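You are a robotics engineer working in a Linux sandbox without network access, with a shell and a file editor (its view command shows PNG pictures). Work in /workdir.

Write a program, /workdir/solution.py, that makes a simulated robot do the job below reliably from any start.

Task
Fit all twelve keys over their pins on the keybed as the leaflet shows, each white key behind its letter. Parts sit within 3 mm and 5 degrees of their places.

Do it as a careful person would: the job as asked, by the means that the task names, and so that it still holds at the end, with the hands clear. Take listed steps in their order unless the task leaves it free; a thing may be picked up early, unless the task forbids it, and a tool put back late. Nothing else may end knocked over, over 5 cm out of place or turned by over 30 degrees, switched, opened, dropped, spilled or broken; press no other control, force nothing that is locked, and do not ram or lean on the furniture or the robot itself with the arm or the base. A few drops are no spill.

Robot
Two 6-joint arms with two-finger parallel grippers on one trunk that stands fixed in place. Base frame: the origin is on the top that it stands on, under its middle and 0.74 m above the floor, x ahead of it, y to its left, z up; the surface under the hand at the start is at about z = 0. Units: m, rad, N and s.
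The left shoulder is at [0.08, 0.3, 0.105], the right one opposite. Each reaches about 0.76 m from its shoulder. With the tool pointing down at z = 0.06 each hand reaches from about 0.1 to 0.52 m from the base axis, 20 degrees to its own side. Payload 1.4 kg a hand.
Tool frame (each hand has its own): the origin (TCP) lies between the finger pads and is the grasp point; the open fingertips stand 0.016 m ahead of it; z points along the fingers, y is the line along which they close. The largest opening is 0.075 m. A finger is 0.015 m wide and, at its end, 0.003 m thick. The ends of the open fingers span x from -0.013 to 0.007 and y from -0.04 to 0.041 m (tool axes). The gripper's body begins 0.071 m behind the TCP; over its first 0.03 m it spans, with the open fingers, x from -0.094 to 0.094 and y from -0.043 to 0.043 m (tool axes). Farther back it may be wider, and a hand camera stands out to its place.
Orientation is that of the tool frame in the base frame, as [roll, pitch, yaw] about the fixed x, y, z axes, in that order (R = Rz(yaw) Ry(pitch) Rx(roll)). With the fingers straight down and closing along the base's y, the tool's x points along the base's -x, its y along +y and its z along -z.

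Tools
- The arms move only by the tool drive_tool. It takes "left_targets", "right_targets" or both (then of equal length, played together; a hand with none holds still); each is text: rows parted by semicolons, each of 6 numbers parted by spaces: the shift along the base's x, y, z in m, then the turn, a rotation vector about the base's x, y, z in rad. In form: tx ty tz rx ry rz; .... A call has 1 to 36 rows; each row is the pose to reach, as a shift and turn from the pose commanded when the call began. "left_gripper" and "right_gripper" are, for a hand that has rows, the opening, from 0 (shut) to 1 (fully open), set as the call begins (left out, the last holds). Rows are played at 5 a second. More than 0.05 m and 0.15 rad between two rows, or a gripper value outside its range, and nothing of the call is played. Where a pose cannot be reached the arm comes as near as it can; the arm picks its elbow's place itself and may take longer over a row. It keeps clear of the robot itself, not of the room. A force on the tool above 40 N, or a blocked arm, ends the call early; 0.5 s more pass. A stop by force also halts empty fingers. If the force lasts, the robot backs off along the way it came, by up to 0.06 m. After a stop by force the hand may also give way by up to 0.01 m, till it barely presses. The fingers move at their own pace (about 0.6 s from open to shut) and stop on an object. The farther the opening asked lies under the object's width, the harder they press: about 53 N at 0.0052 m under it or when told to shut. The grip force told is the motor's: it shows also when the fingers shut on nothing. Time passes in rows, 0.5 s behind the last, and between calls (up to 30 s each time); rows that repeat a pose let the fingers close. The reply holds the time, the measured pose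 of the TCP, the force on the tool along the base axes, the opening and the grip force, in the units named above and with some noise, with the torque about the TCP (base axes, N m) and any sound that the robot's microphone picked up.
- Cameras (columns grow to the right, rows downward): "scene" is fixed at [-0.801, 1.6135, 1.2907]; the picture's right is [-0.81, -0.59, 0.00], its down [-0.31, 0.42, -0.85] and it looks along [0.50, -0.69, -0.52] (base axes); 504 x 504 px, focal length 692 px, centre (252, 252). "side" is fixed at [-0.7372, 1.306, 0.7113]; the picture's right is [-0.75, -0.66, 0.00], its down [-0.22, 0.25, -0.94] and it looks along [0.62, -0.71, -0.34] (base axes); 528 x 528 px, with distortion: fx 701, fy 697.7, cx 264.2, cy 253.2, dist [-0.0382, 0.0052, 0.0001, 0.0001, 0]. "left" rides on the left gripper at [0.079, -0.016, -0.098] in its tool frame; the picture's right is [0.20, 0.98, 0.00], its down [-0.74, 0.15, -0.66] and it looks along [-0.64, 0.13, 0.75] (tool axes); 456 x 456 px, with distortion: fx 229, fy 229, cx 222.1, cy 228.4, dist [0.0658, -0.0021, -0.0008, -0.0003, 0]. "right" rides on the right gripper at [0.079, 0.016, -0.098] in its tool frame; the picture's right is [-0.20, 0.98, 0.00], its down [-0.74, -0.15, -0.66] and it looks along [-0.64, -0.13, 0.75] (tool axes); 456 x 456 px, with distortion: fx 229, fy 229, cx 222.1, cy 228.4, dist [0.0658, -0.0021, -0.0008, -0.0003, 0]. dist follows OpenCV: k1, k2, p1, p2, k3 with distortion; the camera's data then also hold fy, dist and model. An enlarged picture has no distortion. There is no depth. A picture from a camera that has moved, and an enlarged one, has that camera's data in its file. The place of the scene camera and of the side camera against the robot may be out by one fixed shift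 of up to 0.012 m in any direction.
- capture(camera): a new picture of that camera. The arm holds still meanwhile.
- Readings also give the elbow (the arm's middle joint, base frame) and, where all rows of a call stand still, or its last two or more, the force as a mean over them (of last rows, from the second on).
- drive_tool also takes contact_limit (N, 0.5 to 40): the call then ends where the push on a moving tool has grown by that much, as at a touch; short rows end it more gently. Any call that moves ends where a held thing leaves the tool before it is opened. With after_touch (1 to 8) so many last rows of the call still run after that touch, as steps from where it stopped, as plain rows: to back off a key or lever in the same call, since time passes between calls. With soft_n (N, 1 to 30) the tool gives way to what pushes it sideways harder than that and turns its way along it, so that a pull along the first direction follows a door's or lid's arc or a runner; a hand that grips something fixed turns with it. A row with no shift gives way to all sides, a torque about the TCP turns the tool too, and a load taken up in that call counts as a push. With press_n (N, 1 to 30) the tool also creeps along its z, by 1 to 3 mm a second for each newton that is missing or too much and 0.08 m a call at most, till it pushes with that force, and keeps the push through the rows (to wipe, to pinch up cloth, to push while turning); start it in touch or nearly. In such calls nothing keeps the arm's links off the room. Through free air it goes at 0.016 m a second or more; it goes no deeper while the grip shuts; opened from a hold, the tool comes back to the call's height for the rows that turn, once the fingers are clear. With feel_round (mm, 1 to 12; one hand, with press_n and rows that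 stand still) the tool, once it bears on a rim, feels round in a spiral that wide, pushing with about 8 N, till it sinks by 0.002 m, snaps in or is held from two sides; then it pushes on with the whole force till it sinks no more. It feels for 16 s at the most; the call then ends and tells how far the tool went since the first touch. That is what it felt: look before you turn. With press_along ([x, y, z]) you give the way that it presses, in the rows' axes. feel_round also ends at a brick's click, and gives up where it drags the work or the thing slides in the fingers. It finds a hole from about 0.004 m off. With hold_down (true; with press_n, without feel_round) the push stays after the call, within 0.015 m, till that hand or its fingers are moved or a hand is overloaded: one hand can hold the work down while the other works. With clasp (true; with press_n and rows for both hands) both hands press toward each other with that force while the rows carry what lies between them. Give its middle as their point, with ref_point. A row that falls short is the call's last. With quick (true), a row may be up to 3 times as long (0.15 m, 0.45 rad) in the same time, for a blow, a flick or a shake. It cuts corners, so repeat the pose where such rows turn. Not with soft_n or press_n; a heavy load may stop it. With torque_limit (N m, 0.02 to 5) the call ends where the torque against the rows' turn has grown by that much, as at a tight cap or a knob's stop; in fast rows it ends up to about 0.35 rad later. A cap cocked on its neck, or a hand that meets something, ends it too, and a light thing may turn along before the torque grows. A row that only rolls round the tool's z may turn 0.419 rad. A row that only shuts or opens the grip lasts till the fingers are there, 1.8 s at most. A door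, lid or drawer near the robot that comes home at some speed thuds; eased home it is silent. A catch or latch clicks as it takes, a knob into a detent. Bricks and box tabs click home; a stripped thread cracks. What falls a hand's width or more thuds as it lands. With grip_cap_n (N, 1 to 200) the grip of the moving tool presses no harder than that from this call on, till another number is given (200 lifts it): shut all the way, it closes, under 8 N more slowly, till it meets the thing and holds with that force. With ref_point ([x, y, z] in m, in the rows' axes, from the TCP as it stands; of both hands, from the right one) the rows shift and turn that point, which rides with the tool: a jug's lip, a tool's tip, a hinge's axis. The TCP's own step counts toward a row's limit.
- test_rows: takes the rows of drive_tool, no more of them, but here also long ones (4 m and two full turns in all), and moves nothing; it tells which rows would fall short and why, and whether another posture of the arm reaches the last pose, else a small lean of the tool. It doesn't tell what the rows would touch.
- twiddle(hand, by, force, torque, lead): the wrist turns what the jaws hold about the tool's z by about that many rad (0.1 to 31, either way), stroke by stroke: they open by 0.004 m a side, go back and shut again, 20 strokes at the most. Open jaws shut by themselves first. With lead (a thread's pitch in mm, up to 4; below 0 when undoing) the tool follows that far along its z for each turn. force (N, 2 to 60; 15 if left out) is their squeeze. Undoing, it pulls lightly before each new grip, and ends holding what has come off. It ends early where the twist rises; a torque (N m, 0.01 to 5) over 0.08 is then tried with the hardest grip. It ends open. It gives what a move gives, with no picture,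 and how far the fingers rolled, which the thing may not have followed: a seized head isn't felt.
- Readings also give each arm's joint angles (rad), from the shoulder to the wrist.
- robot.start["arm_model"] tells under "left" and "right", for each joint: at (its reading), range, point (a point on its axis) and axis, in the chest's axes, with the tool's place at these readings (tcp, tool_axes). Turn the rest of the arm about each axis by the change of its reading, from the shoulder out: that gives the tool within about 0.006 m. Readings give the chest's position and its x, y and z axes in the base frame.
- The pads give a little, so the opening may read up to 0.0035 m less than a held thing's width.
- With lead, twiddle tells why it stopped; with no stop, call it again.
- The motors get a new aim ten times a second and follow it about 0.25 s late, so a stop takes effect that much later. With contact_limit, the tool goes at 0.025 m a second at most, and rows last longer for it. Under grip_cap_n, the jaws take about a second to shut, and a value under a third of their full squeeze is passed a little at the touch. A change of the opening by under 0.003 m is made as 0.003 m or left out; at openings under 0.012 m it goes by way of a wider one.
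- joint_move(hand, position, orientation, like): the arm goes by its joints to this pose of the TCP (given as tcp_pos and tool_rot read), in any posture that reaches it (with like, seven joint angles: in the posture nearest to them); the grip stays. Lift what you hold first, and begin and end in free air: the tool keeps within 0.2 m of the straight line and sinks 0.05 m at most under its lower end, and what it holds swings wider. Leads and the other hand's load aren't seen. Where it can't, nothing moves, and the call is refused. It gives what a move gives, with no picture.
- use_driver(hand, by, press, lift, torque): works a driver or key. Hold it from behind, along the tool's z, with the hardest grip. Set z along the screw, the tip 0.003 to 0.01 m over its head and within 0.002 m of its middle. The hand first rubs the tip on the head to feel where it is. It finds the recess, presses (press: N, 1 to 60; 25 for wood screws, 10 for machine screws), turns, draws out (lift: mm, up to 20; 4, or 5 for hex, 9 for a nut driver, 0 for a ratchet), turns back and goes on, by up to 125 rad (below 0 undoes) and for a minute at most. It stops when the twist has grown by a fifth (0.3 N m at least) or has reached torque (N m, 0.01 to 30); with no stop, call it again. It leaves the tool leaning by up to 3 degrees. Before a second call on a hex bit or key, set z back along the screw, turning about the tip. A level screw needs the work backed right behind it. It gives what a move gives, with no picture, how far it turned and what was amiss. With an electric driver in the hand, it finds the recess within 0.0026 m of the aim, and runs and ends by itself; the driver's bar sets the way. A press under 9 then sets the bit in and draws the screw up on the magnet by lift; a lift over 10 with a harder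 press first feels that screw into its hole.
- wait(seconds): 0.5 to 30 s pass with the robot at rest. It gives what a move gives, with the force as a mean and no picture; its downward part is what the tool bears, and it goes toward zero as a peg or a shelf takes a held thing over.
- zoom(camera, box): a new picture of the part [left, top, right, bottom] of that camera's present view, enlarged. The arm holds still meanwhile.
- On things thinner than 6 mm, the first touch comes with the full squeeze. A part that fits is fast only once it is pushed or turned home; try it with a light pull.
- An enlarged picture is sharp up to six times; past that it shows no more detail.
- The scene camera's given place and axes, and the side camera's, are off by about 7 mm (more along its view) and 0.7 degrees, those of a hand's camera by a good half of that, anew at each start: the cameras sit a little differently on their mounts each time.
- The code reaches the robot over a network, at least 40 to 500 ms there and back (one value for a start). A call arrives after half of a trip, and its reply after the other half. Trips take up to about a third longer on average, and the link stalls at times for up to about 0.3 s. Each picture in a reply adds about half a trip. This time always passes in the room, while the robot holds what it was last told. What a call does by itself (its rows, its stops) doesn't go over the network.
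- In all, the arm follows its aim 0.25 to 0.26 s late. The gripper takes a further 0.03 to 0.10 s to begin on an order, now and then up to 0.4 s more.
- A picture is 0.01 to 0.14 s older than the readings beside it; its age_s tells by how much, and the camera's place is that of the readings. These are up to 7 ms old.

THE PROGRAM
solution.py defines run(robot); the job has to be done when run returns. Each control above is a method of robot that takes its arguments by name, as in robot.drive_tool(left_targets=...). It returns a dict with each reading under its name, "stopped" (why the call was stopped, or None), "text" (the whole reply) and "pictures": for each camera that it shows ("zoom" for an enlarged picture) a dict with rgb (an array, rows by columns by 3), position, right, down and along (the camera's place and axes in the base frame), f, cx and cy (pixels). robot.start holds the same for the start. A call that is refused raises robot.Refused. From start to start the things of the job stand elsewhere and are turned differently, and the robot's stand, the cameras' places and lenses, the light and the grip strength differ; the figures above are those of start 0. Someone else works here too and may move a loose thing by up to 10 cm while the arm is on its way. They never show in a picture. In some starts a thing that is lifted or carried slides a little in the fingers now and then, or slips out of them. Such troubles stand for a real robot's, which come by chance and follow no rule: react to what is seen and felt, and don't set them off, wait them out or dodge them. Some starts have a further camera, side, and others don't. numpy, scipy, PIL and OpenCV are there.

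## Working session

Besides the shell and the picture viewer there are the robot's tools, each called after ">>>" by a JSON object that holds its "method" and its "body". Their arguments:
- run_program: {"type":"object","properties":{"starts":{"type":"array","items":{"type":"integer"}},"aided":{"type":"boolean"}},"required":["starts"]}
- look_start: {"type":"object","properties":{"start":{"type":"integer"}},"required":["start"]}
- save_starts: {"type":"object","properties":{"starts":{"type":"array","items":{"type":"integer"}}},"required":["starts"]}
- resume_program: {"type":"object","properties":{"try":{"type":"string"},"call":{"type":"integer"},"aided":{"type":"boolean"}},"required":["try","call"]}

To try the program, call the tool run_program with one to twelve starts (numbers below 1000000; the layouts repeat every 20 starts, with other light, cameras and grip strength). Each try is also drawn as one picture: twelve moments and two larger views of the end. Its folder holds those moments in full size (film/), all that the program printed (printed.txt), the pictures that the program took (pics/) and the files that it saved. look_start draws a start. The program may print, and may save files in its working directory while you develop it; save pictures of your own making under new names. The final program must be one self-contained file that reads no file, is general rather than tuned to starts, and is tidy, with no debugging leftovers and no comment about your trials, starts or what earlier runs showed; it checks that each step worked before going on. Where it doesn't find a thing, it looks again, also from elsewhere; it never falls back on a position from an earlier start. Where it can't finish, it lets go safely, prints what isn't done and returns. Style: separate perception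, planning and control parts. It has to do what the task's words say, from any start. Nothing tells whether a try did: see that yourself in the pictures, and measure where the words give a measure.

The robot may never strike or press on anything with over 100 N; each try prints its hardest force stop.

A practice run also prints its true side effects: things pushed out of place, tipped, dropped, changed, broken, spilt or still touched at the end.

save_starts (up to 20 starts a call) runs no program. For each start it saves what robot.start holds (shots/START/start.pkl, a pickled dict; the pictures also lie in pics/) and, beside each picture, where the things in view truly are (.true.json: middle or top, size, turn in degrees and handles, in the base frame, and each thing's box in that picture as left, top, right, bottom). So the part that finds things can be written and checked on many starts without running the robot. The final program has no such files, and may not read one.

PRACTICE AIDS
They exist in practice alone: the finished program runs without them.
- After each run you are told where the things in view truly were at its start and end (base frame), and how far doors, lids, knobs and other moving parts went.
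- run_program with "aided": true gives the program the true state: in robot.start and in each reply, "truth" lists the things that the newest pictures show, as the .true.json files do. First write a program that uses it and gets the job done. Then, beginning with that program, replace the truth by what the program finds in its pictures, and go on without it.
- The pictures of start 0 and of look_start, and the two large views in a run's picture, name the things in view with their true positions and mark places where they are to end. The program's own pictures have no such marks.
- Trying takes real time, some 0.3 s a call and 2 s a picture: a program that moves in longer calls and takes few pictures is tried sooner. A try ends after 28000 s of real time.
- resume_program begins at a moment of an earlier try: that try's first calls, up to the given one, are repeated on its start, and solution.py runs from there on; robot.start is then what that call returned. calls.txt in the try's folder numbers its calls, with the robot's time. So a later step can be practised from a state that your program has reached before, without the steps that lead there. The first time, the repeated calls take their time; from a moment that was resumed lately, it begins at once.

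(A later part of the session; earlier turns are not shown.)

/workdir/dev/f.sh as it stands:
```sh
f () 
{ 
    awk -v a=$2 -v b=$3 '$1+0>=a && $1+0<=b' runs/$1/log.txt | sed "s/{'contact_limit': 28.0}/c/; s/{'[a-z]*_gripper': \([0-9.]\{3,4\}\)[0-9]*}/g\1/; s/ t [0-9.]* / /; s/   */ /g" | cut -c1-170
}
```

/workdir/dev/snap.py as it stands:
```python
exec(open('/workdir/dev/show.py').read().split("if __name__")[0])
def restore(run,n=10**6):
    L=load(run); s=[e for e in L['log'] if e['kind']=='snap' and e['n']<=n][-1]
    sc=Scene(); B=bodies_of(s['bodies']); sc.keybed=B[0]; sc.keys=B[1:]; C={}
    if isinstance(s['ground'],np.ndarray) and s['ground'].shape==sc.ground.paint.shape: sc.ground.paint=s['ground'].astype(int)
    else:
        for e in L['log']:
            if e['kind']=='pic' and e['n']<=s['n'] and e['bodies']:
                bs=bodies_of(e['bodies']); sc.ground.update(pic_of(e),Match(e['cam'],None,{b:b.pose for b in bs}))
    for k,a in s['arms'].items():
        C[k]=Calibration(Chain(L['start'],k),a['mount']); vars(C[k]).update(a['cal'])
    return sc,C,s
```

>>> {"method": "run_program", "body": {"starts": [5000,5001,5002,5003,5004,5020,5021,5027,5033,5040,5048,5059]}}

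```text
start 5000: the program ran to its end; ended at 870 s after 420 calls; force stops 0; side effects: none; picture: runs/026_start5000/film.png
truly, at the start (base frame, m): white piano key middle [0.385, 0.368, 0.022], turned -180.0 degrees; white piano key middle [0.33, -0.128, 0.022], turned 0.0 degrees; white piano key middle [0.22, 0.368, 0.022], turned -180.0 degrees; white piano key middle [0.44, -0.128, 0.022], turned 0.0 degrees; white piano key middle [0.495, 0.368, 0.022], turned -180.0 degrees; white piano key middle [0.33, 0.368, 0.022], turned -180.0 degrees; white piano key middle [0.275, -0.128, 0.022], turned 0.0 degrees; black piano key middle [0.275, 0.343, 0.028], turned -180.0 degrees; black piano key middle [0.44, 0.343, 0.028], turned -180.0 degrees; black piano key middle [0.22, -0.103, 0.028], turned 0.0 degrees; black piano key middle [0.385, -0.103, 0.028], turned 0.0 degrees; black piano key middle [0.495, -0.103, 0.028], turned 0.0 degrees; keybed frame middle [0.382, 0.12, 0.03], turned -90.0 degrees; keybed kit board middle [0.345, 0.12, 0.006], turned -90.0 degrees; keybed leaflet middle [0.636, 0.131, 0.133], turned -89.0 degrees; address label middle [0.32, -0.61, 0.075], turned -90.0 degrees
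truly, at the end (base frame, m): white piano key middle [0.388, 0.191, 0.044], turned -90.0 degrees; white piano key middle [0.388, 0.167, 0.044], turned -90.0 degrees; white piano key middle [0.387, 0.144, 0.044], turned -90.0 degrees; white piano key middle [0.387, 0.12, 0.044], turned -90.0 degrees; white piano key middle [0.387, 0.096, 0.044], turned -90.0 degrees; white piano key middle [0.388, 0.073, 0.044], turned -90.0 degrees; white piano key middle [0.387, 0.05, 0.044], turned -90.0 degrees; black piano key middle [0.412, 0.181, 0.05], turned -90.0 degrees; black piano key middle [0.412, 0.153, 0.05], turned -91.0 degrees; black piano key middle [0.412, 0.085, 0.05], turned -90.0 degrees; black piano key middle [0.412, 0.111, 0.05], turned -90.0 degrees; black piano key middle [0.412, 0.058, 0.05], turned -90.0 degrees; keybed frame middle [0.382, 0.12, 0.03], turned -90.0 degrees; keybed kit board middle [0.345, 0.12, 0.006], turned -90.0 degrees; address label middle [0.32, -0.61, 0.075], turned -90.0 degrees; label feeder middle [0.346, -0.61, 0.038], turned -90.0 degrees
0 messages [420] All twelve keys are fitted.

start 5001: the program ran to its end; ended at 728 s after 412 calls; force stops 0; side effects: none; picture: runs/026_start5001/film.png
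truly, at the start (base frame, m): white piano key middle [0.385, 0.318, 0.022], turned -180.0 degrees; white piano key middle [0.33, -0.178, 0.022], turned 0.0 degrees; white piano key middle [0.22, 0.318, 0.022], turned -180.0 degrees; white piano key middle [0.44, -0.178, 0.022], turned 0.0 degrees; white piano key middle [0.495, 0.318, 0.022], turned -180.0 degrees; white piano key middle [0.33, 0.318, 0.022], turned -180.0 degrees; white piano key middle [0.275, -0.178, 0.022], turned 0.0 degrees; black piano key middle [0.275, 0.293, 0.028], turned -180.0 degrees; black piano key middle [0.44, 0.293, 0.028], turned -180.0 degrees; black piano key middle [0.22, -0.153, 0.028], turned 0.0 degrees; black piano key middle [0.385, -0.153, 0.028], turned 0.0 degrees; black piano key middle [0.495, -0.153, 0.028], turned 0.0 degrees; keybed frame middle [0.382, 0.07, 0.03], turned -90.0 degrees; keybed kit board middle [0.345, 0.07, 0.006], turned -90.0 degrees; keybed leaflet middle [0.63, 0.098, 0.133], turned -90.0 degrees; address label middle [0.32, -0.66, 0.075], turned -90.0 degrees
truly, at the end (base frame, m): white piano key middle [0.387, 0.14, 0.044], turned -90.0 degrees; white piano key middle [0.388, 0.117, 0.044], turned -90.0 degrees; white piano key middle [0.388, 0.094, 0.044], turned -90.0 degrees; white piano key middle [0.387, 0.07, 0.044], turned -90.0 degrees; white piano key middle [0.388, 0.046, 0.044], turned -90.0 degrees; white piano key middle [0.388, 0.023, 0.044], turned -90.0 degrees; white piano key middle [0.388, -0.001, 0.044], turned -90.0 degrees; black piano key middle [0.412, 0.131, 0.05], turned -90.0 degrees; black piano key middle [0.412, 0.103, 0.05], turned -90.0 degrees; black piano key middle [0.412, 0.035, 0.05], turned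 -90.0 degrees; black piano key middle [0.412, 0.061, 0.05], turned -90.0 degrees; black piano key middle [0.412, 0.008, 0.05], turned -90.0 degrees; keybed frame middle [0.382, 0.07, 0.03], turned -90.0 degrees; keybed kit board middle [0.345, 0.07, 0.006], turned -90.0 degrees; blue patch lead middle [0.255, 0.689, 0.003]; address label middle [0.32, -0.66, 0.075], turned -90.0 degrees
1 messages [190] Key A: the key has slipped from the fingers. [412] All twelve keys are fitted.

start 5002: the program ran to its end; ended at 697 s after 391 calls; force stops 0; side effects: none; picture: runs/026_start5002/film.png
truly, at the start (base frame, m): white piano key middle [0.385, 0.318, 0.022], turned -180.0 degrees; white piano key middle [0.33, -0.178, 0.022], turned 0.0 degrees; white piano key middle [0.22, 0.318, 0.022], turned -180.0 degrees; white piano key middle [0.44, -0.178, 0.022], turned 0.0 degrees; white piano key middle [0.495, 0.318, 0.022], turned -180.0 degrees; white piano key middle [0.33, 0.318, 0.022], turned -180.0 degrees; white piano key middle [0.275, -0.178, 0.022], turned 0.0 degrees; black piano key middle [0.275, 0.293, 0.028], turned -180.0 degrees; black piano key middle [0.44, 0.293, 0.028], turned -180.0 degrees; black piano key middle [0.22, -0.153, 0.028], turned 0.0 degrees; black piano key middle [0.385, -0.153, 0.028], turned 0.0 degrees; black piano key middle [0.495, -0.153, 0.028], turned 0.0 degrees; keybed frame middle [0.382, 0.07, 0.03], turned -90.0 degrees; keybed kit board middle [0.345, 0.07, 0.006], turned -90.0 degrees; keybed leaflet middle [0.63, 0.07, 0.133], turned -90.0 degrees; address label middle [0.32, -0.66, 0.075], turned -90.0 degrees
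truly, at the end (base frame, m): white piano key middle [0.388, 0.14, 0.044], turned -90.0 degrees; white piano key middle [0.388, 0.117, 0.044], turned -90.0 degrees; white piano key middle [0.387, 0.094, 0.044], turned -90.0 degrees; white piano key middle [0.387, 0.07, 0.044], turned -90.0 degrees; white piano key middle [0.387, 0.047, 0.044], turned -90.0 degrees; white piano key middle [0.387, 0.023, 0.044], turned -90.0 degrees; white piano key middle [0.387, 0.0, 0.044], turned -90.0 degrees; black piano key middle [0.412, 0.131, 0.05], turned -90.0 degrees; black piano key middle [0.412, 0.103, 0.05], turned -90.0 degrees; black piano key middle [0.412, 0.035, 0.05], turned -90.0 degrees; black piano key middle [0.412, 0.061, 0.05], turned -90.0 degrees; black piano key middle [0.412, 0.008, 0.05], turned -90.0 degrees; keybed frame middle [0.382, 0.07, 0.03], turned -90.0 degrees; keybed kit board middle [0.345, 0.07, 0.006], turned -90.0 degrees; address label middle [0.32, -0.66, 0.075], turned -90.0 degrees; label feeder middle [0.346, -0.66, 0.038], turned -90.0 degrees
0 messages [391] All twelve keys are fitted.

start 5003: the program ran to its end; ended at 807 s after 381 calls; force stops 0; side effects: none; picture: runs/026_start5003/film.png
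truly, at the start (base frame, m): white piano key middle [0.385, 0.318, 0.022], turned -180.0 degrees; white piano key middle [0.33, -0.178, 0.022], turned 0.0 degrees; white piano key middle [0.22, 0.318, 0.022], turned -180.0 degrees; white piano key middle [0.44, -0.178, 0.022], turned 0.0 degrees; white piano key middle [0.495, 0.318, 0.022], turned -180.0 degrees; white piano key middle [0.33, 0.318, 0.022], turned -180.0 degrees; white piano key middle [0.275, -0.178, 0.022], turned 0.0 degrees; black piano key middle [0.275, 0.293, 0.028], turned -180.0 degrees; black piano key middle [0.44, 0.293, 0.028], turned -180.0 degrees; black piano key middle [0.22, -0.153, 0.028], turned 0.0 degrees; black piano key middle [0.385, -0.153, 0.028], turned 0.0 degrees; black piano key middle [0.495, -0.153, 0.028], turned 0.0 degrees; keybed frame middle [0.382, 0.07, 0.03], turned -90.0 degrees; keybed kit board middle [0.345, 0.07, 0.006], turned -90.0 degrees; keybed leaflet middle [0.63, 0.07, 0.133], turned -90.0 degrees; address label middle [0.32, -0.66, 0.075], turned -90.0 degrees
truly, at the end (base frame, m): white piano key middle [0.388, 0.14, 0.044], turned -90.0 degrees; white piano key middle [0.388, 0.117, 0.044], turned -90.0 degrees; white piano key middle [0.388, 0.094, 0.044], turned -90.0 degrees; white piano key middle [0.387, 0.07, 0.044], turned -90.0 degrees; white piano key middle [0.388, 0.046, 0.044], turned -90.0 degrees; white piano key middle [0.388, 0.023, 0.044], turned -90.0 degrees; white piano key middle [0.388, -0.001, 0.044], turned -90.0 degrees; black piano key middle [0.412, 0.131, 0.05], turned -90.0 degrees; black piano key middle [0.412, 0.103, 0.05], turned -90.0 degrees; black piano key middle [0.412, 0.035, 0.05], turned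 -90.0 degrees; black piano key middle [0.412, 0.062, 0.05], turned -90.0 degrees; black piano key middle [0.412, 0.008, 0.05], turned -90.0 degrees; keybed frame middle [0.382, 0.07, 0.03], turned -90.0 degrees; keybed kit board middle [0.345, 0.07, 0.006], turned -90.0 degrees; address label middle [0.32, -0.66, 0.075], turned -90.0 degrees; label feeder middle [0.346, -0.66, 0.038], turned -90.0 degrees
1 messages [163] gripped G (-0.1 0.0 -4.4 -0.1 -0.3 -4.9) [381] All twelve keys are fitted.

start 5004: the program ran to its end; ended at 684 s after 392 calls; force stops 0; side effects: none; picture: runs/026_start5004/film.png
truly, at the start (base frame, m): white piano key middle [0.385, 0.318, 0.022], turned -180.0 degrees; white piano key middle [0.33, -0.178, 0.022], turned 0.0 degrees; white piano key middle [0.22, 0.318, 0.022], turned -180.0 degrees; white piano key middle [0.44, -0.178, 0.022], turned 0.0 degrees; white piano key middle [0.495, 0.318, 0.022], turned -180.0 degrees; white piano key middle [0.33, 0.318, 0.022], turned -180.0 degrees; white piano key middle [0.275, -0.178, 0.022], turned 0.0 degrees; black piano key middle [0.275, 0.293, 0.028], turned -180.0 degrees; black piano key middle [0.44, 0.293, 0.028], turned -180.0 degrees; black piano key middle [0.22, -0.153, 0.028], turned 0.0 degrees; black piano key middle [0.385, -0.153, 0.028], turned 0.0 degrees; black piano key middle [0.495, -0.153, 0.028], turned 0.0 degrees; keybed frame middle [0.382, 0.07, 0.03], turned -90.0 degrees; keybed kit board middle [0.345, 0.07, 0.006], turned -90.0 degrees; keybed leaflet middle [0.63, 0.07, 0.133], turned -90.0 degrees; address label middle [0.32, -0.66, 0.075], turned -90.0 degrees
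truly, at the end (base frame, m): white piano key middle [0.388, 0.14, 0.044], turned -90.0 degrees; white piano key middle [0.388, 0.117, 0.044], turned -90.0 degrees; white piano key middle [0.388, 0.093, 0.044], turned -90.0 degrees; white piano key middle [0.388, 0.07, 0.044], turned -90.0 degrees; white piano key middle [0.387, 0.047, 0.044], turned -90.0 degrees; white piano key middle [0.387, 0.023, 0.044], turned -90.0 degrees; white piano key middle [0.387, -0.001, 0.044], turned -90.0 degrees; black piano key middle [0.412, 0.131, 0.05], turned -90.0 degrees; black piano key middle [0.412, 0.103, 0.05], turned -90.0 degrees; black piano key middle [0.412, 0.035, 0.05], turned -90.0 degrees; black piano key middle [0.412, 0.062, 0.05], turned -90.0 degrees; black piano key middle [0.412, 0.008, 0.05], turned -90.0 degrees; keybed frame middle [0.382, 0.07, 0.03], turned -90.0 degrees; keybed kit board middle [0.345, 0.07, 0.006], turned -90.0 degrees; address label middle [0.32, -0.66, 0.075], turned -90.0 degrees; label feeder middle [0.346, -0.66, 0.038], turned -90.0 degrees
0 messages [392] All twelve keys are fitted.

start 5020: the program ran to its end; ended at 860 s after 429 calls; force stops 0; side effects: none; picture: runs/026_start5020/film.png
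truly, at the start (base frame, m): white piano key middle [0.385, 0.368, 0.022], turned -180.0 degrees; white piano key middle [0.33, -0.128, 0.022], turned 0.0 degrees; white piano key middle [0.22, 0.368, 0.022], turned -180.0 degrees; white piano key middle [0.44, -0.128, 0.022], turned 0.0 degrees; white piano key middle [0.495, 0.368, 0.022], turned -180.0 degrees; white piano key middle [0.33, 0.368, 0.022], turned -180.0 degrees; white piano key middle [0.275, -0.128, 0.022], turned 0.0 degrees; black piano key middle [0.275, 0.343, 0.028], turned -180.0 degrees; black piano key middle [0.44, 0.343, 0.028], turned -180.0 degrees; black piano key middle [0.22, -0.103, 0.028], turned 0.0 degrees; black piano key middle [0.385, -0.103, 0.028], turned 0.0 degrees; black piano key middle [0.495, -0.103, 0.028], turned 0.0 degrees; keybed frame middle [0.382, 0.12, 0.03], turned -90.0 degrees; keybed kit board middle [0.345, 0.12, 0.006], turned -90.0 degrees; keybed leaflet middle [0.636, 0.131, 0.133], turned -89.0 degrees; address label middle [0.32, -0.61, 0.075], turned -90.0 degrees
truly, at the end (base frame, m): white piano key middle [0.388, 0.19, 0.044], turned -90.0 degrees; white piano key middle [0.388, 0.167, 0.044], turned -90.0 degrees; white piano key middle [0.388, 0.143, 0.044], turned -90.0 degrees; white piano key middle [0.387, 0.12, 0.044], turned -90.0 degrees; white piano key middle [0.387, 0.096, 0.044], turned -90.0 degrees; white piano key middle [0.388, 0.073, 0.044], turned -90.0 degrees; white piano key middle [0.387, 0.05, 0.044], turned -90.0 degrees; black piano key middle [0.412, 0.181, 0.05], turned -90.0 degrees; black piano key middle [0.412, 0.153, 0.05], turned -90.0 degrees; black piano key middle [0.412, 0.085, 0.05], turned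 -90.0 degrees; black piano key middle [0.412, 0.112, 0.05], turned -90.0 degrees; black piano key middle [0.412, 0.058, 0.05], turned -90.0 degrees; keybed frame middle [0.382, 0.12, 0.03], turned -90.0 degrees; keybed kit board middle [0.345, 0.12, 0.006], turned -90.0 degrees; address label middle [0.32, -0.61, 0.075], turned -90.0 degrees; label feeder middle [0.346, -0.61, 0.038], turned -90.0 degrees
2 messages [61] Key D: the key isn't where it was. [63] Key D: the key isn't where it was. [429] All twelve keys are fitted.

start 5021: the program ran to its end; ended at 842 s after 402 calls; force stops 0; side effects: none; picture: runs/026_start5021/film.png
truly, at the start (base frame, m): white piano key middle [0.385, 0.318, 0.022], turned -180.0 degrees; white piano key middle [0.33, -0.178, 0.022], turned 0.0 degrees; white piano key middle [0.22, 0.318, 0.022], turned -180.0 degrees; white piano key middle [0.44, -0.178, 0.022], turned 0.0 degrees; white piano key middle [0.495, 0.318, 0.022], turned -180.0 degrees; white piano key middle [0.33, 0.318, 0.022], turned -180.0 degrees; white piano key middle [0.275, -0.178, 0.022], turned 0.0 degrees; black piano key middle [0.275, 0.293, 0.028], turned -180.0 degrees; black piano key middle [0.44, 0.293, 0.028], turned -180.0 degrees; black piano key middle [0.22, -0.153, 0.028], turned 0.0 degrees; black piano key middle [0.385, -0.153, 0.028], turned 0.0 degrees; black piano key middle [0.495, -0.153, 0.028], turned 0.0 degrees; keybed frame middle [0.382, 0.07, 0.03], turned -90.0 degrees; keybed kit board middle [0.345, 0.07, 0.006], turned -90.0 degrees; keybed leaflet middle [0.63, 0.098, 0.133], turned -90.0 degrees; address label middle [0.32, -0.66, 0.075], turned -90.0 degrees
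truly, at the end (base frame, m): white piano key middle [0.387, 0.141, 0.044], turned -90.0 degrees; white piano key middle [0.388, 0.117, 0.044], turned -90.0 degrees; white piano key middle [0.388, 0.094, 0.044], turned -90.0 degrees; white piano key middle [0.387, 0.07, 0.044], turned -90.0 degrees; white piano key middle [0.387, 0.046, 0.044], turned -90.0 degrees; white piano key middle [0.388, 0.023, 0.044], turned -90.0 degrees; white piano key middle [0.387, 0.0, 0.044], turned -90.0 degrees; black piano key middle [0.412, 0.131, 0.05], turned -90.0 degrees; black piano key middle [0.412, 0.103, 0.05], turned -90.0 degrees; black piano key middle [0.412, 0.035, 0.05], turned -90.0 degrees; black piano key middle [0.412, 0.062, 0.05], turned -90.0 degrees; black piano key middle [0.412, 0.008, 0.05], turned -90.0 degrees; keybed frame middle [0.382, 0.07, 0.03], turned -90.0 degrees; keybed kit board middle [0.345, 0.07, 0.006], turned -90.0 degrees; blue patch lead middle [0.255, 0.689, 0.003]; address label middle [0.32, -0.66, 0.075], turned -90.0 degrees
0 messages [402] All twelve keys are fitted.

start 5027: the program ran to its end; ended at 633 s after 361 calls; force stops 0; side effects: none; picture: runs/026_start5027/film.png
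truly, at the start (base frame, m): white piano key middle [0.385, 0.318, 0.022], turned -180.0 degrees; white piano key middle [0.33, -0.178, 0.022], turned 0.0 degrees; white piano key middle [0.22, 0.318, 0.022], turned -180.0 degrees; white piano key middle [0.44, -0.178, 0.022], turned 0.0 degrees; white piano key middle [0.495, 0.318, 0.022], turned -180.0 degrees; white piano key middle [0.33, 0.318, 0.022], turned -180.0 degrees; white piano key middle [0.275, -0.178, 0.022], turned 0.0 degrees; black piano key middle [0.275, 0.293, 0.028], turned -180.0 degrees; black piano key middle [0.44, 0.293, 0.028], turned -180.0 degrees; black piano key middle [0.22, -0.153, 0.028], turned 0.0 degrees; black piano key middle [0.385, -0.153, 0.028], turned 0.0 degrees; black piano key middle [0.495, -0.153, 0.028], turned 0.0 degrees; keybed frame middle [0.382, 0.07, 0.03], turned -90.0 degrees; keybed kit board middle [0.345, 0.07, 0.006], turned -90.0 degrees; keybed leaflet middle [0.63, 0.07, 0.133], turned -90.0 degrees; address label middle [0.32, -0.66, 0.075], turned -90.0 degrees
truly, at the end (base frame, m): white piano key middle [0.387, 0.14, 0.044], turned -90.0 degrees; white piano key middle [0.388, 0.117, 0.044], turned -90.0 degrees; white piano key middle [0.388, 0.093, 0.044], turned -90.0 degrees; white piano key middle [0.387, 0.07, 0.044], turned -90.0 degrees; white piano key middle [0.387, 0.047, 0.044], turned -90.0 degrees; white piano key middle [0.387, 0.023, 0.044], turned -90.0 degrees; white piano key middle [0.387, 0.0, 0.044], turned -90.0 degrees; black piano key middle [0.412, 0.131, 0.05], turned -90.0 degrees; black piano key middle [0.412, 0.102, 0.05], turned -90.0 degrees; black piano key middle [0.412, 0.035, 0.05], turned -90.0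 degrees; black piano key middle [0.412, 0.062, 0.05], turned -90.0 degrees; black piano key middle [0.412, 0.008, 0.05], turned -90.0 degrees; keybed frame middle [0.382, 0.07, 0.03], turned -90.0 degrees; keybed kit board middle [0.345, 0.07, 0.006], turned -90.0 degrees; address label middle [0.32, -0.66, 0.075], turned -90.0 degrees; label feeder middle [0.346, -0.66, 0.038], turned -90.0 degrees
0 messages [361] All twelve keys are fitted.

start 5033: the program ran to its end; ended at 598 s after 344 calls; force stops 0; side effects: none; picture: runs/026_start5033/film.png
truly, at the start (base frame, m): white piano key middle [0.385, 0.318, 0.022], turned -180.0 degrees; white piano key middle [0.33, -0.178, 0.022], turned 0.0 degrees; white piano key middle [0.22, 0.318, 0.022], turned -180.0 degrees; white piano key middle [0.44, -0.178, 0.022], turned 0.0 degrees; white piano key middle [0.495, 0.318, 0.022], turned -180.0 degrees; white piano key middle [0.33, 0.318, 0.022], turned -180.0 degrees; white piano key middle [0.275, -0.178, 0.022], turned 0.0 degrees; black piano key middle [0.275, 0.293, 0.028], turned -180.0 degrees; black piano key middle [0.44, 0.293, 0.028], turned -180.0 degrees; black piano key middle [0.22, -0.153, 0.028], turned 0.0 degrees; black piano key middle [0.385, -0.153, 0.028], turned 0.0 degrees; black piano key middle [0.495, -0.153, 0.028], turned 0.0 degrees; keybed frame middle [0.382, 0.07, 0.03], turned -90.0 degrees; keybed kit board middle [0.345, 0.07, 0.006], turned -90.0 degrees; keybed leaflet middle [0.63, 0.07, 0.133], turned -90.0 degrees; address label middle [0.32, -0.66, 0.075], turned -90.0 degrees
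truly, at the end (base frame, m): white piano key middle [0.387, 0.14, 0.044], turned -90.0 degrees; white piano key middle [0.388, 0.117, 0.044], turned -90.0 degrees; white piano key middle [0.388, 0.093, 0.044], turned -90.0 degrees; white piano key middle [0.387, 0.07, 0.044], turned -90.0 degrees; white piano key middle [0.387, 0.046, 0.044], turned -90.0 degrees; white piano key middle [0.388, 0.023, 0.044], turned -90.0 degrees; white piano key middle [0.387, 0.0, 0.044], turned -90.0 degrees; black piano key middle [0.412, 0.131, 0.05], turned -90.0 degrees; black piano key middle [0.412, 0.103, 0.05], turned -90.0 degrees; black piano key middle [0.412, 0.035, 0.05], turned -90.0 degrees; black piano key middle [0.412, 0.061, 0.05], turned -90.0 degrees; black piano key middle [0.412, 0.008, 0.05], turned -90.0 degrees; keybed frame middle [0.382, 0.07, 0.03], turned -90.0 degrees; keybed kit board middle [0.345, 0.07, 0.006], turned -90.0 degrees; address label middle [0.32, -0.66, 0.075], turned -90.0 degrees; label feeder middle [0.346, -0.66, 0.038], turned -90.0 degrees
1 messages [277] gripped black (0.4 -0.0 3.2 0.5 -0.0 6.2) [344] All twelve keys are fitted.

start 5040: the program ran to its end; ended at 834 s after 418 calls; force stops 0; side effects: none; picture: runs/026_start5040/film.png
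truly, at the start (base frame, m): white piano key middle [0.385, 0.368, 0.022], turned -180.0 degrees; white piano key middle [0.33, -0.128, 0.022], turned 0.0 degrees; white piano key middle [0.22, 0.368, 0.022], turned -180.0 degrees; white piano key middle [0.44, -0.128, 0.022], turned 0.0 degrees; white piano key middle [0.495, 0.368, 0.022], turned -180.0 degrees; white piano key middle [0.33, 0.368, 0.022], turned -180.0 degrees; white piano key middle [0.275, -0.128, 0.022], turned 0.0 degrees; black piano key middle [0.275, 0.343, 0.028], turned -180.0 degrees; black piano key middle [0.44, 0.343, 0.028], turned -180.0 degrees; black piano key middle [0.22, -0.103, 0.028], turned 0.0 degrees; black piano key middle [0.385, -0.103, 0.028], turned 0.0 degrees; black piano key middle [0.495, -0.103, 0.028], turned 0.0 degrees; keybed frame middle [0.382, 0.12, 0.03], turned -90.0 degrees; keybed kit board middle [0.345, 0.12, 0.006], turned -90.0 degrees; keybed leaflet middle [0.636, 0.131, 0.133], turned -89.0 degrees; address label middle [0.32, -0.61, 0.075], turned -90.0 degrees
truly, at the end (base frame, m): white piano key middle [0.387, 0.19, 0.044], turned -90.0 degrees; white piano key middle [0.387, 0.167, 0.044], turned -90.0 degrees; white piano key middle [0.387, 0.143, 0.044], turned -90.0 degrees; white piano key middle [0.387, 0.12, 0.044], turned -90.0 degrees; white piano key middle [0.387, 0.097, 0.044], turned -90.0 degrees; white piano key middle [0.387, 0.073, 0.044], turned -90.0 degrees; white piano key middle [0.388, 0.049, 0.044], turned -90.0 degrees; black piano key middle [0.412, 0.181, 0.05], turned -90.0 degrees; black piano key middle [0.412, 0.153, 0.05], turned -90.0 degrees; black piano key middle [0.412, 0.085, 0.05], turned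 -90.0 degrees; black piano key middle [0.412, 0.112, 0.05], turned -90.0 degrees; black piano key middle [0.412, 0.058, 0.05], turned -90.0 degrees; keybed frame middle [0.382, 0.12, 0.03], turned -90.0 degrees; keybed kit board middle [0.345, 0.12, 0.006], turned -90.0 degrees; address label middle [0.32, -0.61, 0.075], turned -90.0 degrees; label feeder middle [0.346, -0.61, 0.038], turned -90.0 degrees
0 messages [418] All twelve keys are fitted.

start 5048: the program ran to its end; ended at 648 s after 383 calls; force stops 0; side effects: none; picture: runs/026_start5048/film.png
truly, at the start (base frame, m): white piano key middle [0.385, 0.318, 0.022], turned -180.0 degrees; white piano key middle [0.33, -0.178, 0.022], turned 0.0 degrees; white piano key middle [0.22, 0.318, 0.022], turned -180.0 degrees; white piano key middle [0.44, -0.178, 0.022], turned 0.0 degrees; white piano key middle [0.495, 0.318, 0.022], turned -180.0 degrees; white piano key middle [0.33, 0.318, 0.022], turned -180.0 degrees; white piano key middle [0.275, -0.178, 0.022], turned 0.0 degrees; black piano key middle [0.275, 0.293, 0.028], turned -180.0 degrees; black piano key middle [0.44, 0.293, 0.028], turned -180.0 degrees; black piano key middle [0.22, -0.153, 0.028], turned 0.0 degrees; black piano key middle [0.385, -0.153, 0.028], turned 0.0 degrees; black piano key middle [0.495, -0.153, 0.028], turned 0.0 degrees; keybed frame middle [0.382, 0.07, 0.03], turned -90.0 degrees; keybed kit board middle [0.345, 0.07, 0.006], turned -90.0 degrees; keybed leaflet middle [0.63, 0.07, 0.133], turned -90.0 degrees; address label middle [0.32, -0.66, 0.075], turned -90.0 degrees
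truly, at the end (base frame, m): white piano key middle [0.388, 0.14, 0.044], turned -90.0 degrees; white piano key middle [0.388, 0.117, 0.044], turned -90.0 degrees; white piano key middle [0.387, 0.093, 0.044], turned -90.0 degrees; white piano key middle [0.387, 0.07, 0.044], turned -90.0 degrees; white piano key middle [0.387, 0.047, 0.044], turned -90.0 degrees; white piano key middle [0.387, 0.023, 0.044], turned -90.0 degrees; white piano key middle [0.387, 0.0, 0.044], turned -90.0 degrees; black piano key middle [0.412, 0.131, 0.05], turned -90.0 degrees; black piano key middle [0.412, 0.103, 0.05], turned -90.0 degrees; black piano key middle [0.412, 0.035, 0.05], turned -90.0 degrees; black piano key middle [0.412, 0.062, 0.05], turned -90.0 degrees; black piano key middle [0.412, 0.008, 0.05], turned -90.0 degrees; keybed kit board middle [0.345, 0.07, 0.006], turned -90.0 degrees; keybed frame middle [0.382, 0.07, 0.03], turned -90.0 degrees; address label middle [0.32, -0.66, 0.075], turned -90.0 degrees; label feeder middle [0.346, -0.66, 0.038], turned -90.0 degrees
0 messages [383] All twelve keys are fitted.

start 5059: the program ran to its end; ended at 681 s after 361 calls; force stops 0; side effects: none; picture: runs/026_start5059/film.png
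truly, at the start (base frame, m): white piano key middle [0.385, 0.318, 0.022], turned -180.0 degrees; white piano key middle [0.33, -0.178, 0.022], turned 0.0 degrees; white piano key middle [0.22, 0.318, 0.022], turned -180.0 degrees; white piano key middle [0.44, -0.178, 0.022], turned 0.0 degrees; white piano key middle [0.495, 0.318, 0.022], turned -180.0 degrees; white piano key middle [0.33, 0.318, 0.022], turned -180.0 degrees; white piano key middle [0.275, -0.178, 0.022], turned 0.0 degrees; black piano key middle [0.275, 0.293, 0.028], turned -180.0 degrees; black piano key middle [0.44, 0.293, 0.028], turned -180.0 degrees; black piano key middle [0.22, -0.153, 0.028], turned 0.0 degrees; black piano key middle [0.385, -0.153, 0.028], turned 0.0 degrees; black piano key middle [0.495, -0.153, 0.028], turned 0.0 degrees; keybed frame middle [0.382, 0.07, 0.03], turned -90.0 degrees; keybed kit board middle [0.345, 0.07, 0.006], turned -90.0 degrees; keybed leaflet middle [0.63, 0.07, 0.133], turned -90.0 degrees; address label middle [0.32, -0.66, 0.075], turned -90.0 degrees
truly, at the end (base frame, m): white piano key middle [0.387, 0.141, 0.044], turned -90.0 degrees; white piano key middle [0.388, 0.117, 0.044], turned -90.0 degrees; white piano key middle [0.388, 0.094, 0.044], turned -90.0 degrees; white piano key middle [0.387, 0.07, 0.044], turned -90.0 degrees; white piano key middle [0.387, 0.046, 0.044], turned -90.0 degrees; white piano key middle [0.387, 0.023, 0.044], turned -90.0 degrees; white piano key middle [0.387, 0.0, 0.044], turned -90.0 degrees; black piano key middle [0.412, 0.131, 0.05], turned -90.0 degrees; black piano key middle [0.412, 0.103, 0.05], turned -90.0 degrees; black piano key middle [0.412, 0.035, 0.05], turned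 -90.0 degrees; black piano key middle [0.412, 0.062, 0.05], turned -90.0 degrees; black piano key middle [0.412, 0.008, 0.05], turned -90.0 degrees; keybed frame middle [0.382, 0.07, 0.03], turned -90.0 degrees; keybed kit board middle [0.345, 0.07, 0.006], turned -90.0 degrees; address label middle [0.32, -0.66, 0.075], turned -90.0 degrees; label feeder middle [0.346, -0.66, 0.038], turned -90.0 degrees
0 messages [361] All twelve keys are fitted.
```

```bash
cd /workdir; export OMP_NUM_THREADS=1; python dev/t35.py $(ls runs | grep ^026_) | cut -c1-150; source dev/f.sh; f 026_start5020 56 72 | cut -c1-190; echo; f 026_start5033 268 280 | cut -c1-190
```

```text
start5000 Fmax 15 verify 0 press 0 gone 0 search 0 stopovers 5 stops 0
start5001 Fmax 16 verify 0 press 0 gone 2 search 3 stopovers 3 stops 1
start5002 Fmax 15 verify 0 press 0 gone 0 search 0 stopovers 3 stops 0
start5003 Fmax 14 verify 1 press 0 gone 0 search 0 stopovers 2 stops 0
start5004 Fmax 15 verify 0 press 0 gone 1 search 1 stopovers 2 stops 0
start5020 Fmax 15 verify 1 press 0 gone 1 search 1 stopovers 7 stops 0
start5021 Fmax 17 verify 1 press 0 gone 0 search 0 stopovers 3 stops 0
start5027 Fmax 16 verify 3 press 0 gone 0 search 0 stopovers 1 stops 0
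start5033 Fmax 15 verify 1 press 0 gone 0 search 0 stopovers 1 stops 0
start5040 Fmax 18 verify 0 press 0 gone 0 search 0 stopovers 5 stops 0
start5048 Fmax 15 verify 0 press 0 gone 0 search 0 stopovers 1 stops 0
start5059 Fmax 12 verify 0 press 0 gone 0 search 0 stopovers 1 stops 0
least best ease {'C': np.float64(0.65), 'D': np.float64(0.61), 'E': np.float64(0.58), 'F': np.float64(0.54), 'G': np.float64(0.52), 'A': np.float64(0.
looks per approach [(2, 49), (3, 106), (4, 20), (5, 3)]
tries per insertion [(0, 1), (1, 142), (2, 2)]
looks per insertion [(0, 1), (3, 2), (4, 40), (5, 38), (6, 38), (7, 16), (8, 5), (9, 2), (10, 1), (11, 1), (12, 1)]
 56 drive l 3 (0.4 -0.5 15.6 -0.2 -0.2 -0.0) F (6 -1 0) op 19.2 
 57 look l 1.9s (0.9 0.6 -0.7 0.0 0.1 0.3) ke:330/1.00 C:132/0.99 
 57 holes off C (0.04 0.25 0.08) (0.03 0.33 0.14) 132/98% 
 57 FILL D
 57 PLAN 8.4s right face 0 station 66 bite 10.0 pitch 14 play 20 stopover 
 58 drive l 2 (0.1 0.8 1.9 0.1 0.3 0.1) F (0 -0 -1) op 19.2 
 59 drive l 9 (-54.9 131.6 57.8 -0.4 7.1 -1.1) F (0 -0 -0) op 19.2 
 59 PICK right D(329 -128 10) 
 59 REACH_ROUND right D(329 -128 10) 
 60 drive r 21 (25.3 170.2 -68.9 14.4 -10.8 90.1) {'right_gripper': np.float64(0.42933333333333334)} F (1 -0 1) op 32.0 
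 61 look r 2.6s (1.0 -1.9 1.1 -0.3 -0.1 0.1) ke:44/0.75 D:110/0.41 
 61 PRINT Key D: the key isn't where it was.
 61 PLAN 5.4s right face 0 station 66 bite 10.0 pitch 14 play 20 stopover 
 61 PICK right D(326 -102 10) 
 61 REACH_ROUND right D(326 -102 10) 
 62 drive r 3 (-2.1 27.5 -1.9 0.0 0.3 2.9) {'right_gripper': np.float64(0.42933333333333334)} F (-1 -1 -0) op 32.0 
 63 look r 3.0s (2.0 -0.1 -0.2 -0.2 -0.1 -0.2) ke:72/0.97 GONE ['D'] 
 63 PRINT Key D: the key isn't where it was.
 63 SEARCH D <itertools.product object at 0x7f82eac82380>
 63 GO_AND_SEE right (326 -102) 0.0 60
 64 drive r 17 (-52.5 56.4 53.7 -10.7 1.6 -56.7) g0.0 F (-1 -1 -1) op 0.0 
 65 look r 3.0s (1.0 1.4 -1.1 0.1 0.1 -0.1) ke:387/0.99 C:53/0.98 B:174/0.99 bl:63/0.98 bl:140/0.99 F:235/0.99 bl:126/0.99 
 65 GO_AND_SEE right (326 -102) 0.0 -60
 66 drive r 8 (65.8 -94.4 1.5 0.8 0.6 0.1) g0.0 F (-6 -4 -2) op 0.0 
 67 look r 6.5s (-0.3 0.0 1.2 0.2 0.1 0.2) ke:257/0.98 B:147/0.95 bl:117/0.99 F:154/0.99 bl:40/0.95 
 67 GO_AND_SEE right (326 -102) 0.8 60
 68 drive r 15 (-26.2 121.0 -1.4 -3.3 -1.4 -46.1) g0.0 F (-2 -2 -1) op 0.0 
 69 look r 9.4s (0.7 -0.4 -0.7 0.0 0.2 -0.3) ke:293/0.99 B:211/0.99 bl:21/0.75 bl:101/0.99 F:148/0.99 
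 69 GO_AND_SEE right (326 -102) 0.8 -60
 70 drive r 7 (-24.4 -113.3 -0.0 0.6 0.2 0.2) g0.0 F (-0 1 2) op 0.0 
 71 look r 14.5s (-1.0 0.9 0.3 0.2 0.0 0.2) ke:65/0.98 B:206/0.99 bl:37/0.96 bl:113/0.99 F:142/0.98 bl:87/0.98 +D:218/0.99 
 71 PLAN 6.0s right face 0 station 66 bite 10.0 pitch 14 play 20 stopover 
 71 PICK right D(313 -187 10) 
 71 REACH_ROUND right D(313 -187 10) 
 72 drive r 25 (19.8 -51.9 -52.7 11.6 -5.4 97.9) {'right_gripper': np.float64(0.42933333333333334)} F (0 -1 -0) op 32.0 

 268 look l 1.6s (0.4 0.4 0.1 -0.0 0.0 -0.1) ke:739/0.97 bl:56/0.98 
 268 holes off D# (0.05 0.08 -0.01) (0.05 0.09 -0.06) 56/98% 
 268 FILL F sharp
 268 PLAN 0.1s right face 0 station 45 bite 10.0 pitch 20 play 20 
 269 drive l 2 (0.4 -0.0 1.8 0.0 0.0 -0.1) F (0 0 1) op 18.1 
 270 drive l 14 (-59.6 236.6 43.8 0.8 7.8 -7.0) F (0 -0 -2) op 18.1 
 270 PICK right black(412 -153 16) 
 270 REACH_ROUND right black(412 -153 16) 
 271 drive r 23 (118.4 148.7 -61.4 9.2 -18.4 96.2) {'right_gripper': np.float64(0.416)} F (-7 -4 -3) op 30.9 
 272 look r 1.4s (0.0 -0.8 0.4 0.3 0.1 -0.1) ke:261/0.88 B:70/0.32 bl:109/0.99 
 273 drive r 6 (0.7 8.2 -20.8 -0.1 -0.1 0.4) c F (0 0 1) op 30.9 
 274 look r 1.5s (0.2 0.5 -0.2 -0.0 -0.0 -0.1) ke:150/0.99 bl:103/0.99 
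 275 drive r 4 (0.0 0.0 0.0 0.0 0.0 0.0) g0.0 F (-1 -1 -0) op 10.1 
 276 drive r 7 (-0.6 0.1 43.5 -0.0 0.2 0.0) F (0 -1 -1) op 10.1 
 277 look r 1.3s (-0.5 0.2 0.3 -0.1 -0.1 -0.0) ke:362/0.98 *bl:58/0.93 hand (-55.7 -0.0 -19.4 -0.3 18.2 0.1)
 277 PRINT gripped black (0.4 -0.0 3.2 0.5 -0.0 6.2)
 277 INSERT right F sharp
 278 drive r 27 (15.0 235.2 9.3 4.6 6.7 -89.8) F (-2 -3 -1) op 10.1 
 279 look r 1.9s (-0.5 0.4 -1.0 0.3 -0.1 0.2) ke:733/0.97 *bl:49/0.90 hand (-55.8 -0.1 -19.4 -0.3 18.2 0.1)
 279 at (-0.4 0.5 32.2) (-0.4 0.9 32.4)
 279 ALIGN right (354 57 22) 23.0 (355 58 54)
 280 drive r 4 (-0.7 -0.8 -7.5 -0.3 0.1 -0.3) c F (-4 -4 -3) op 10.1 
```

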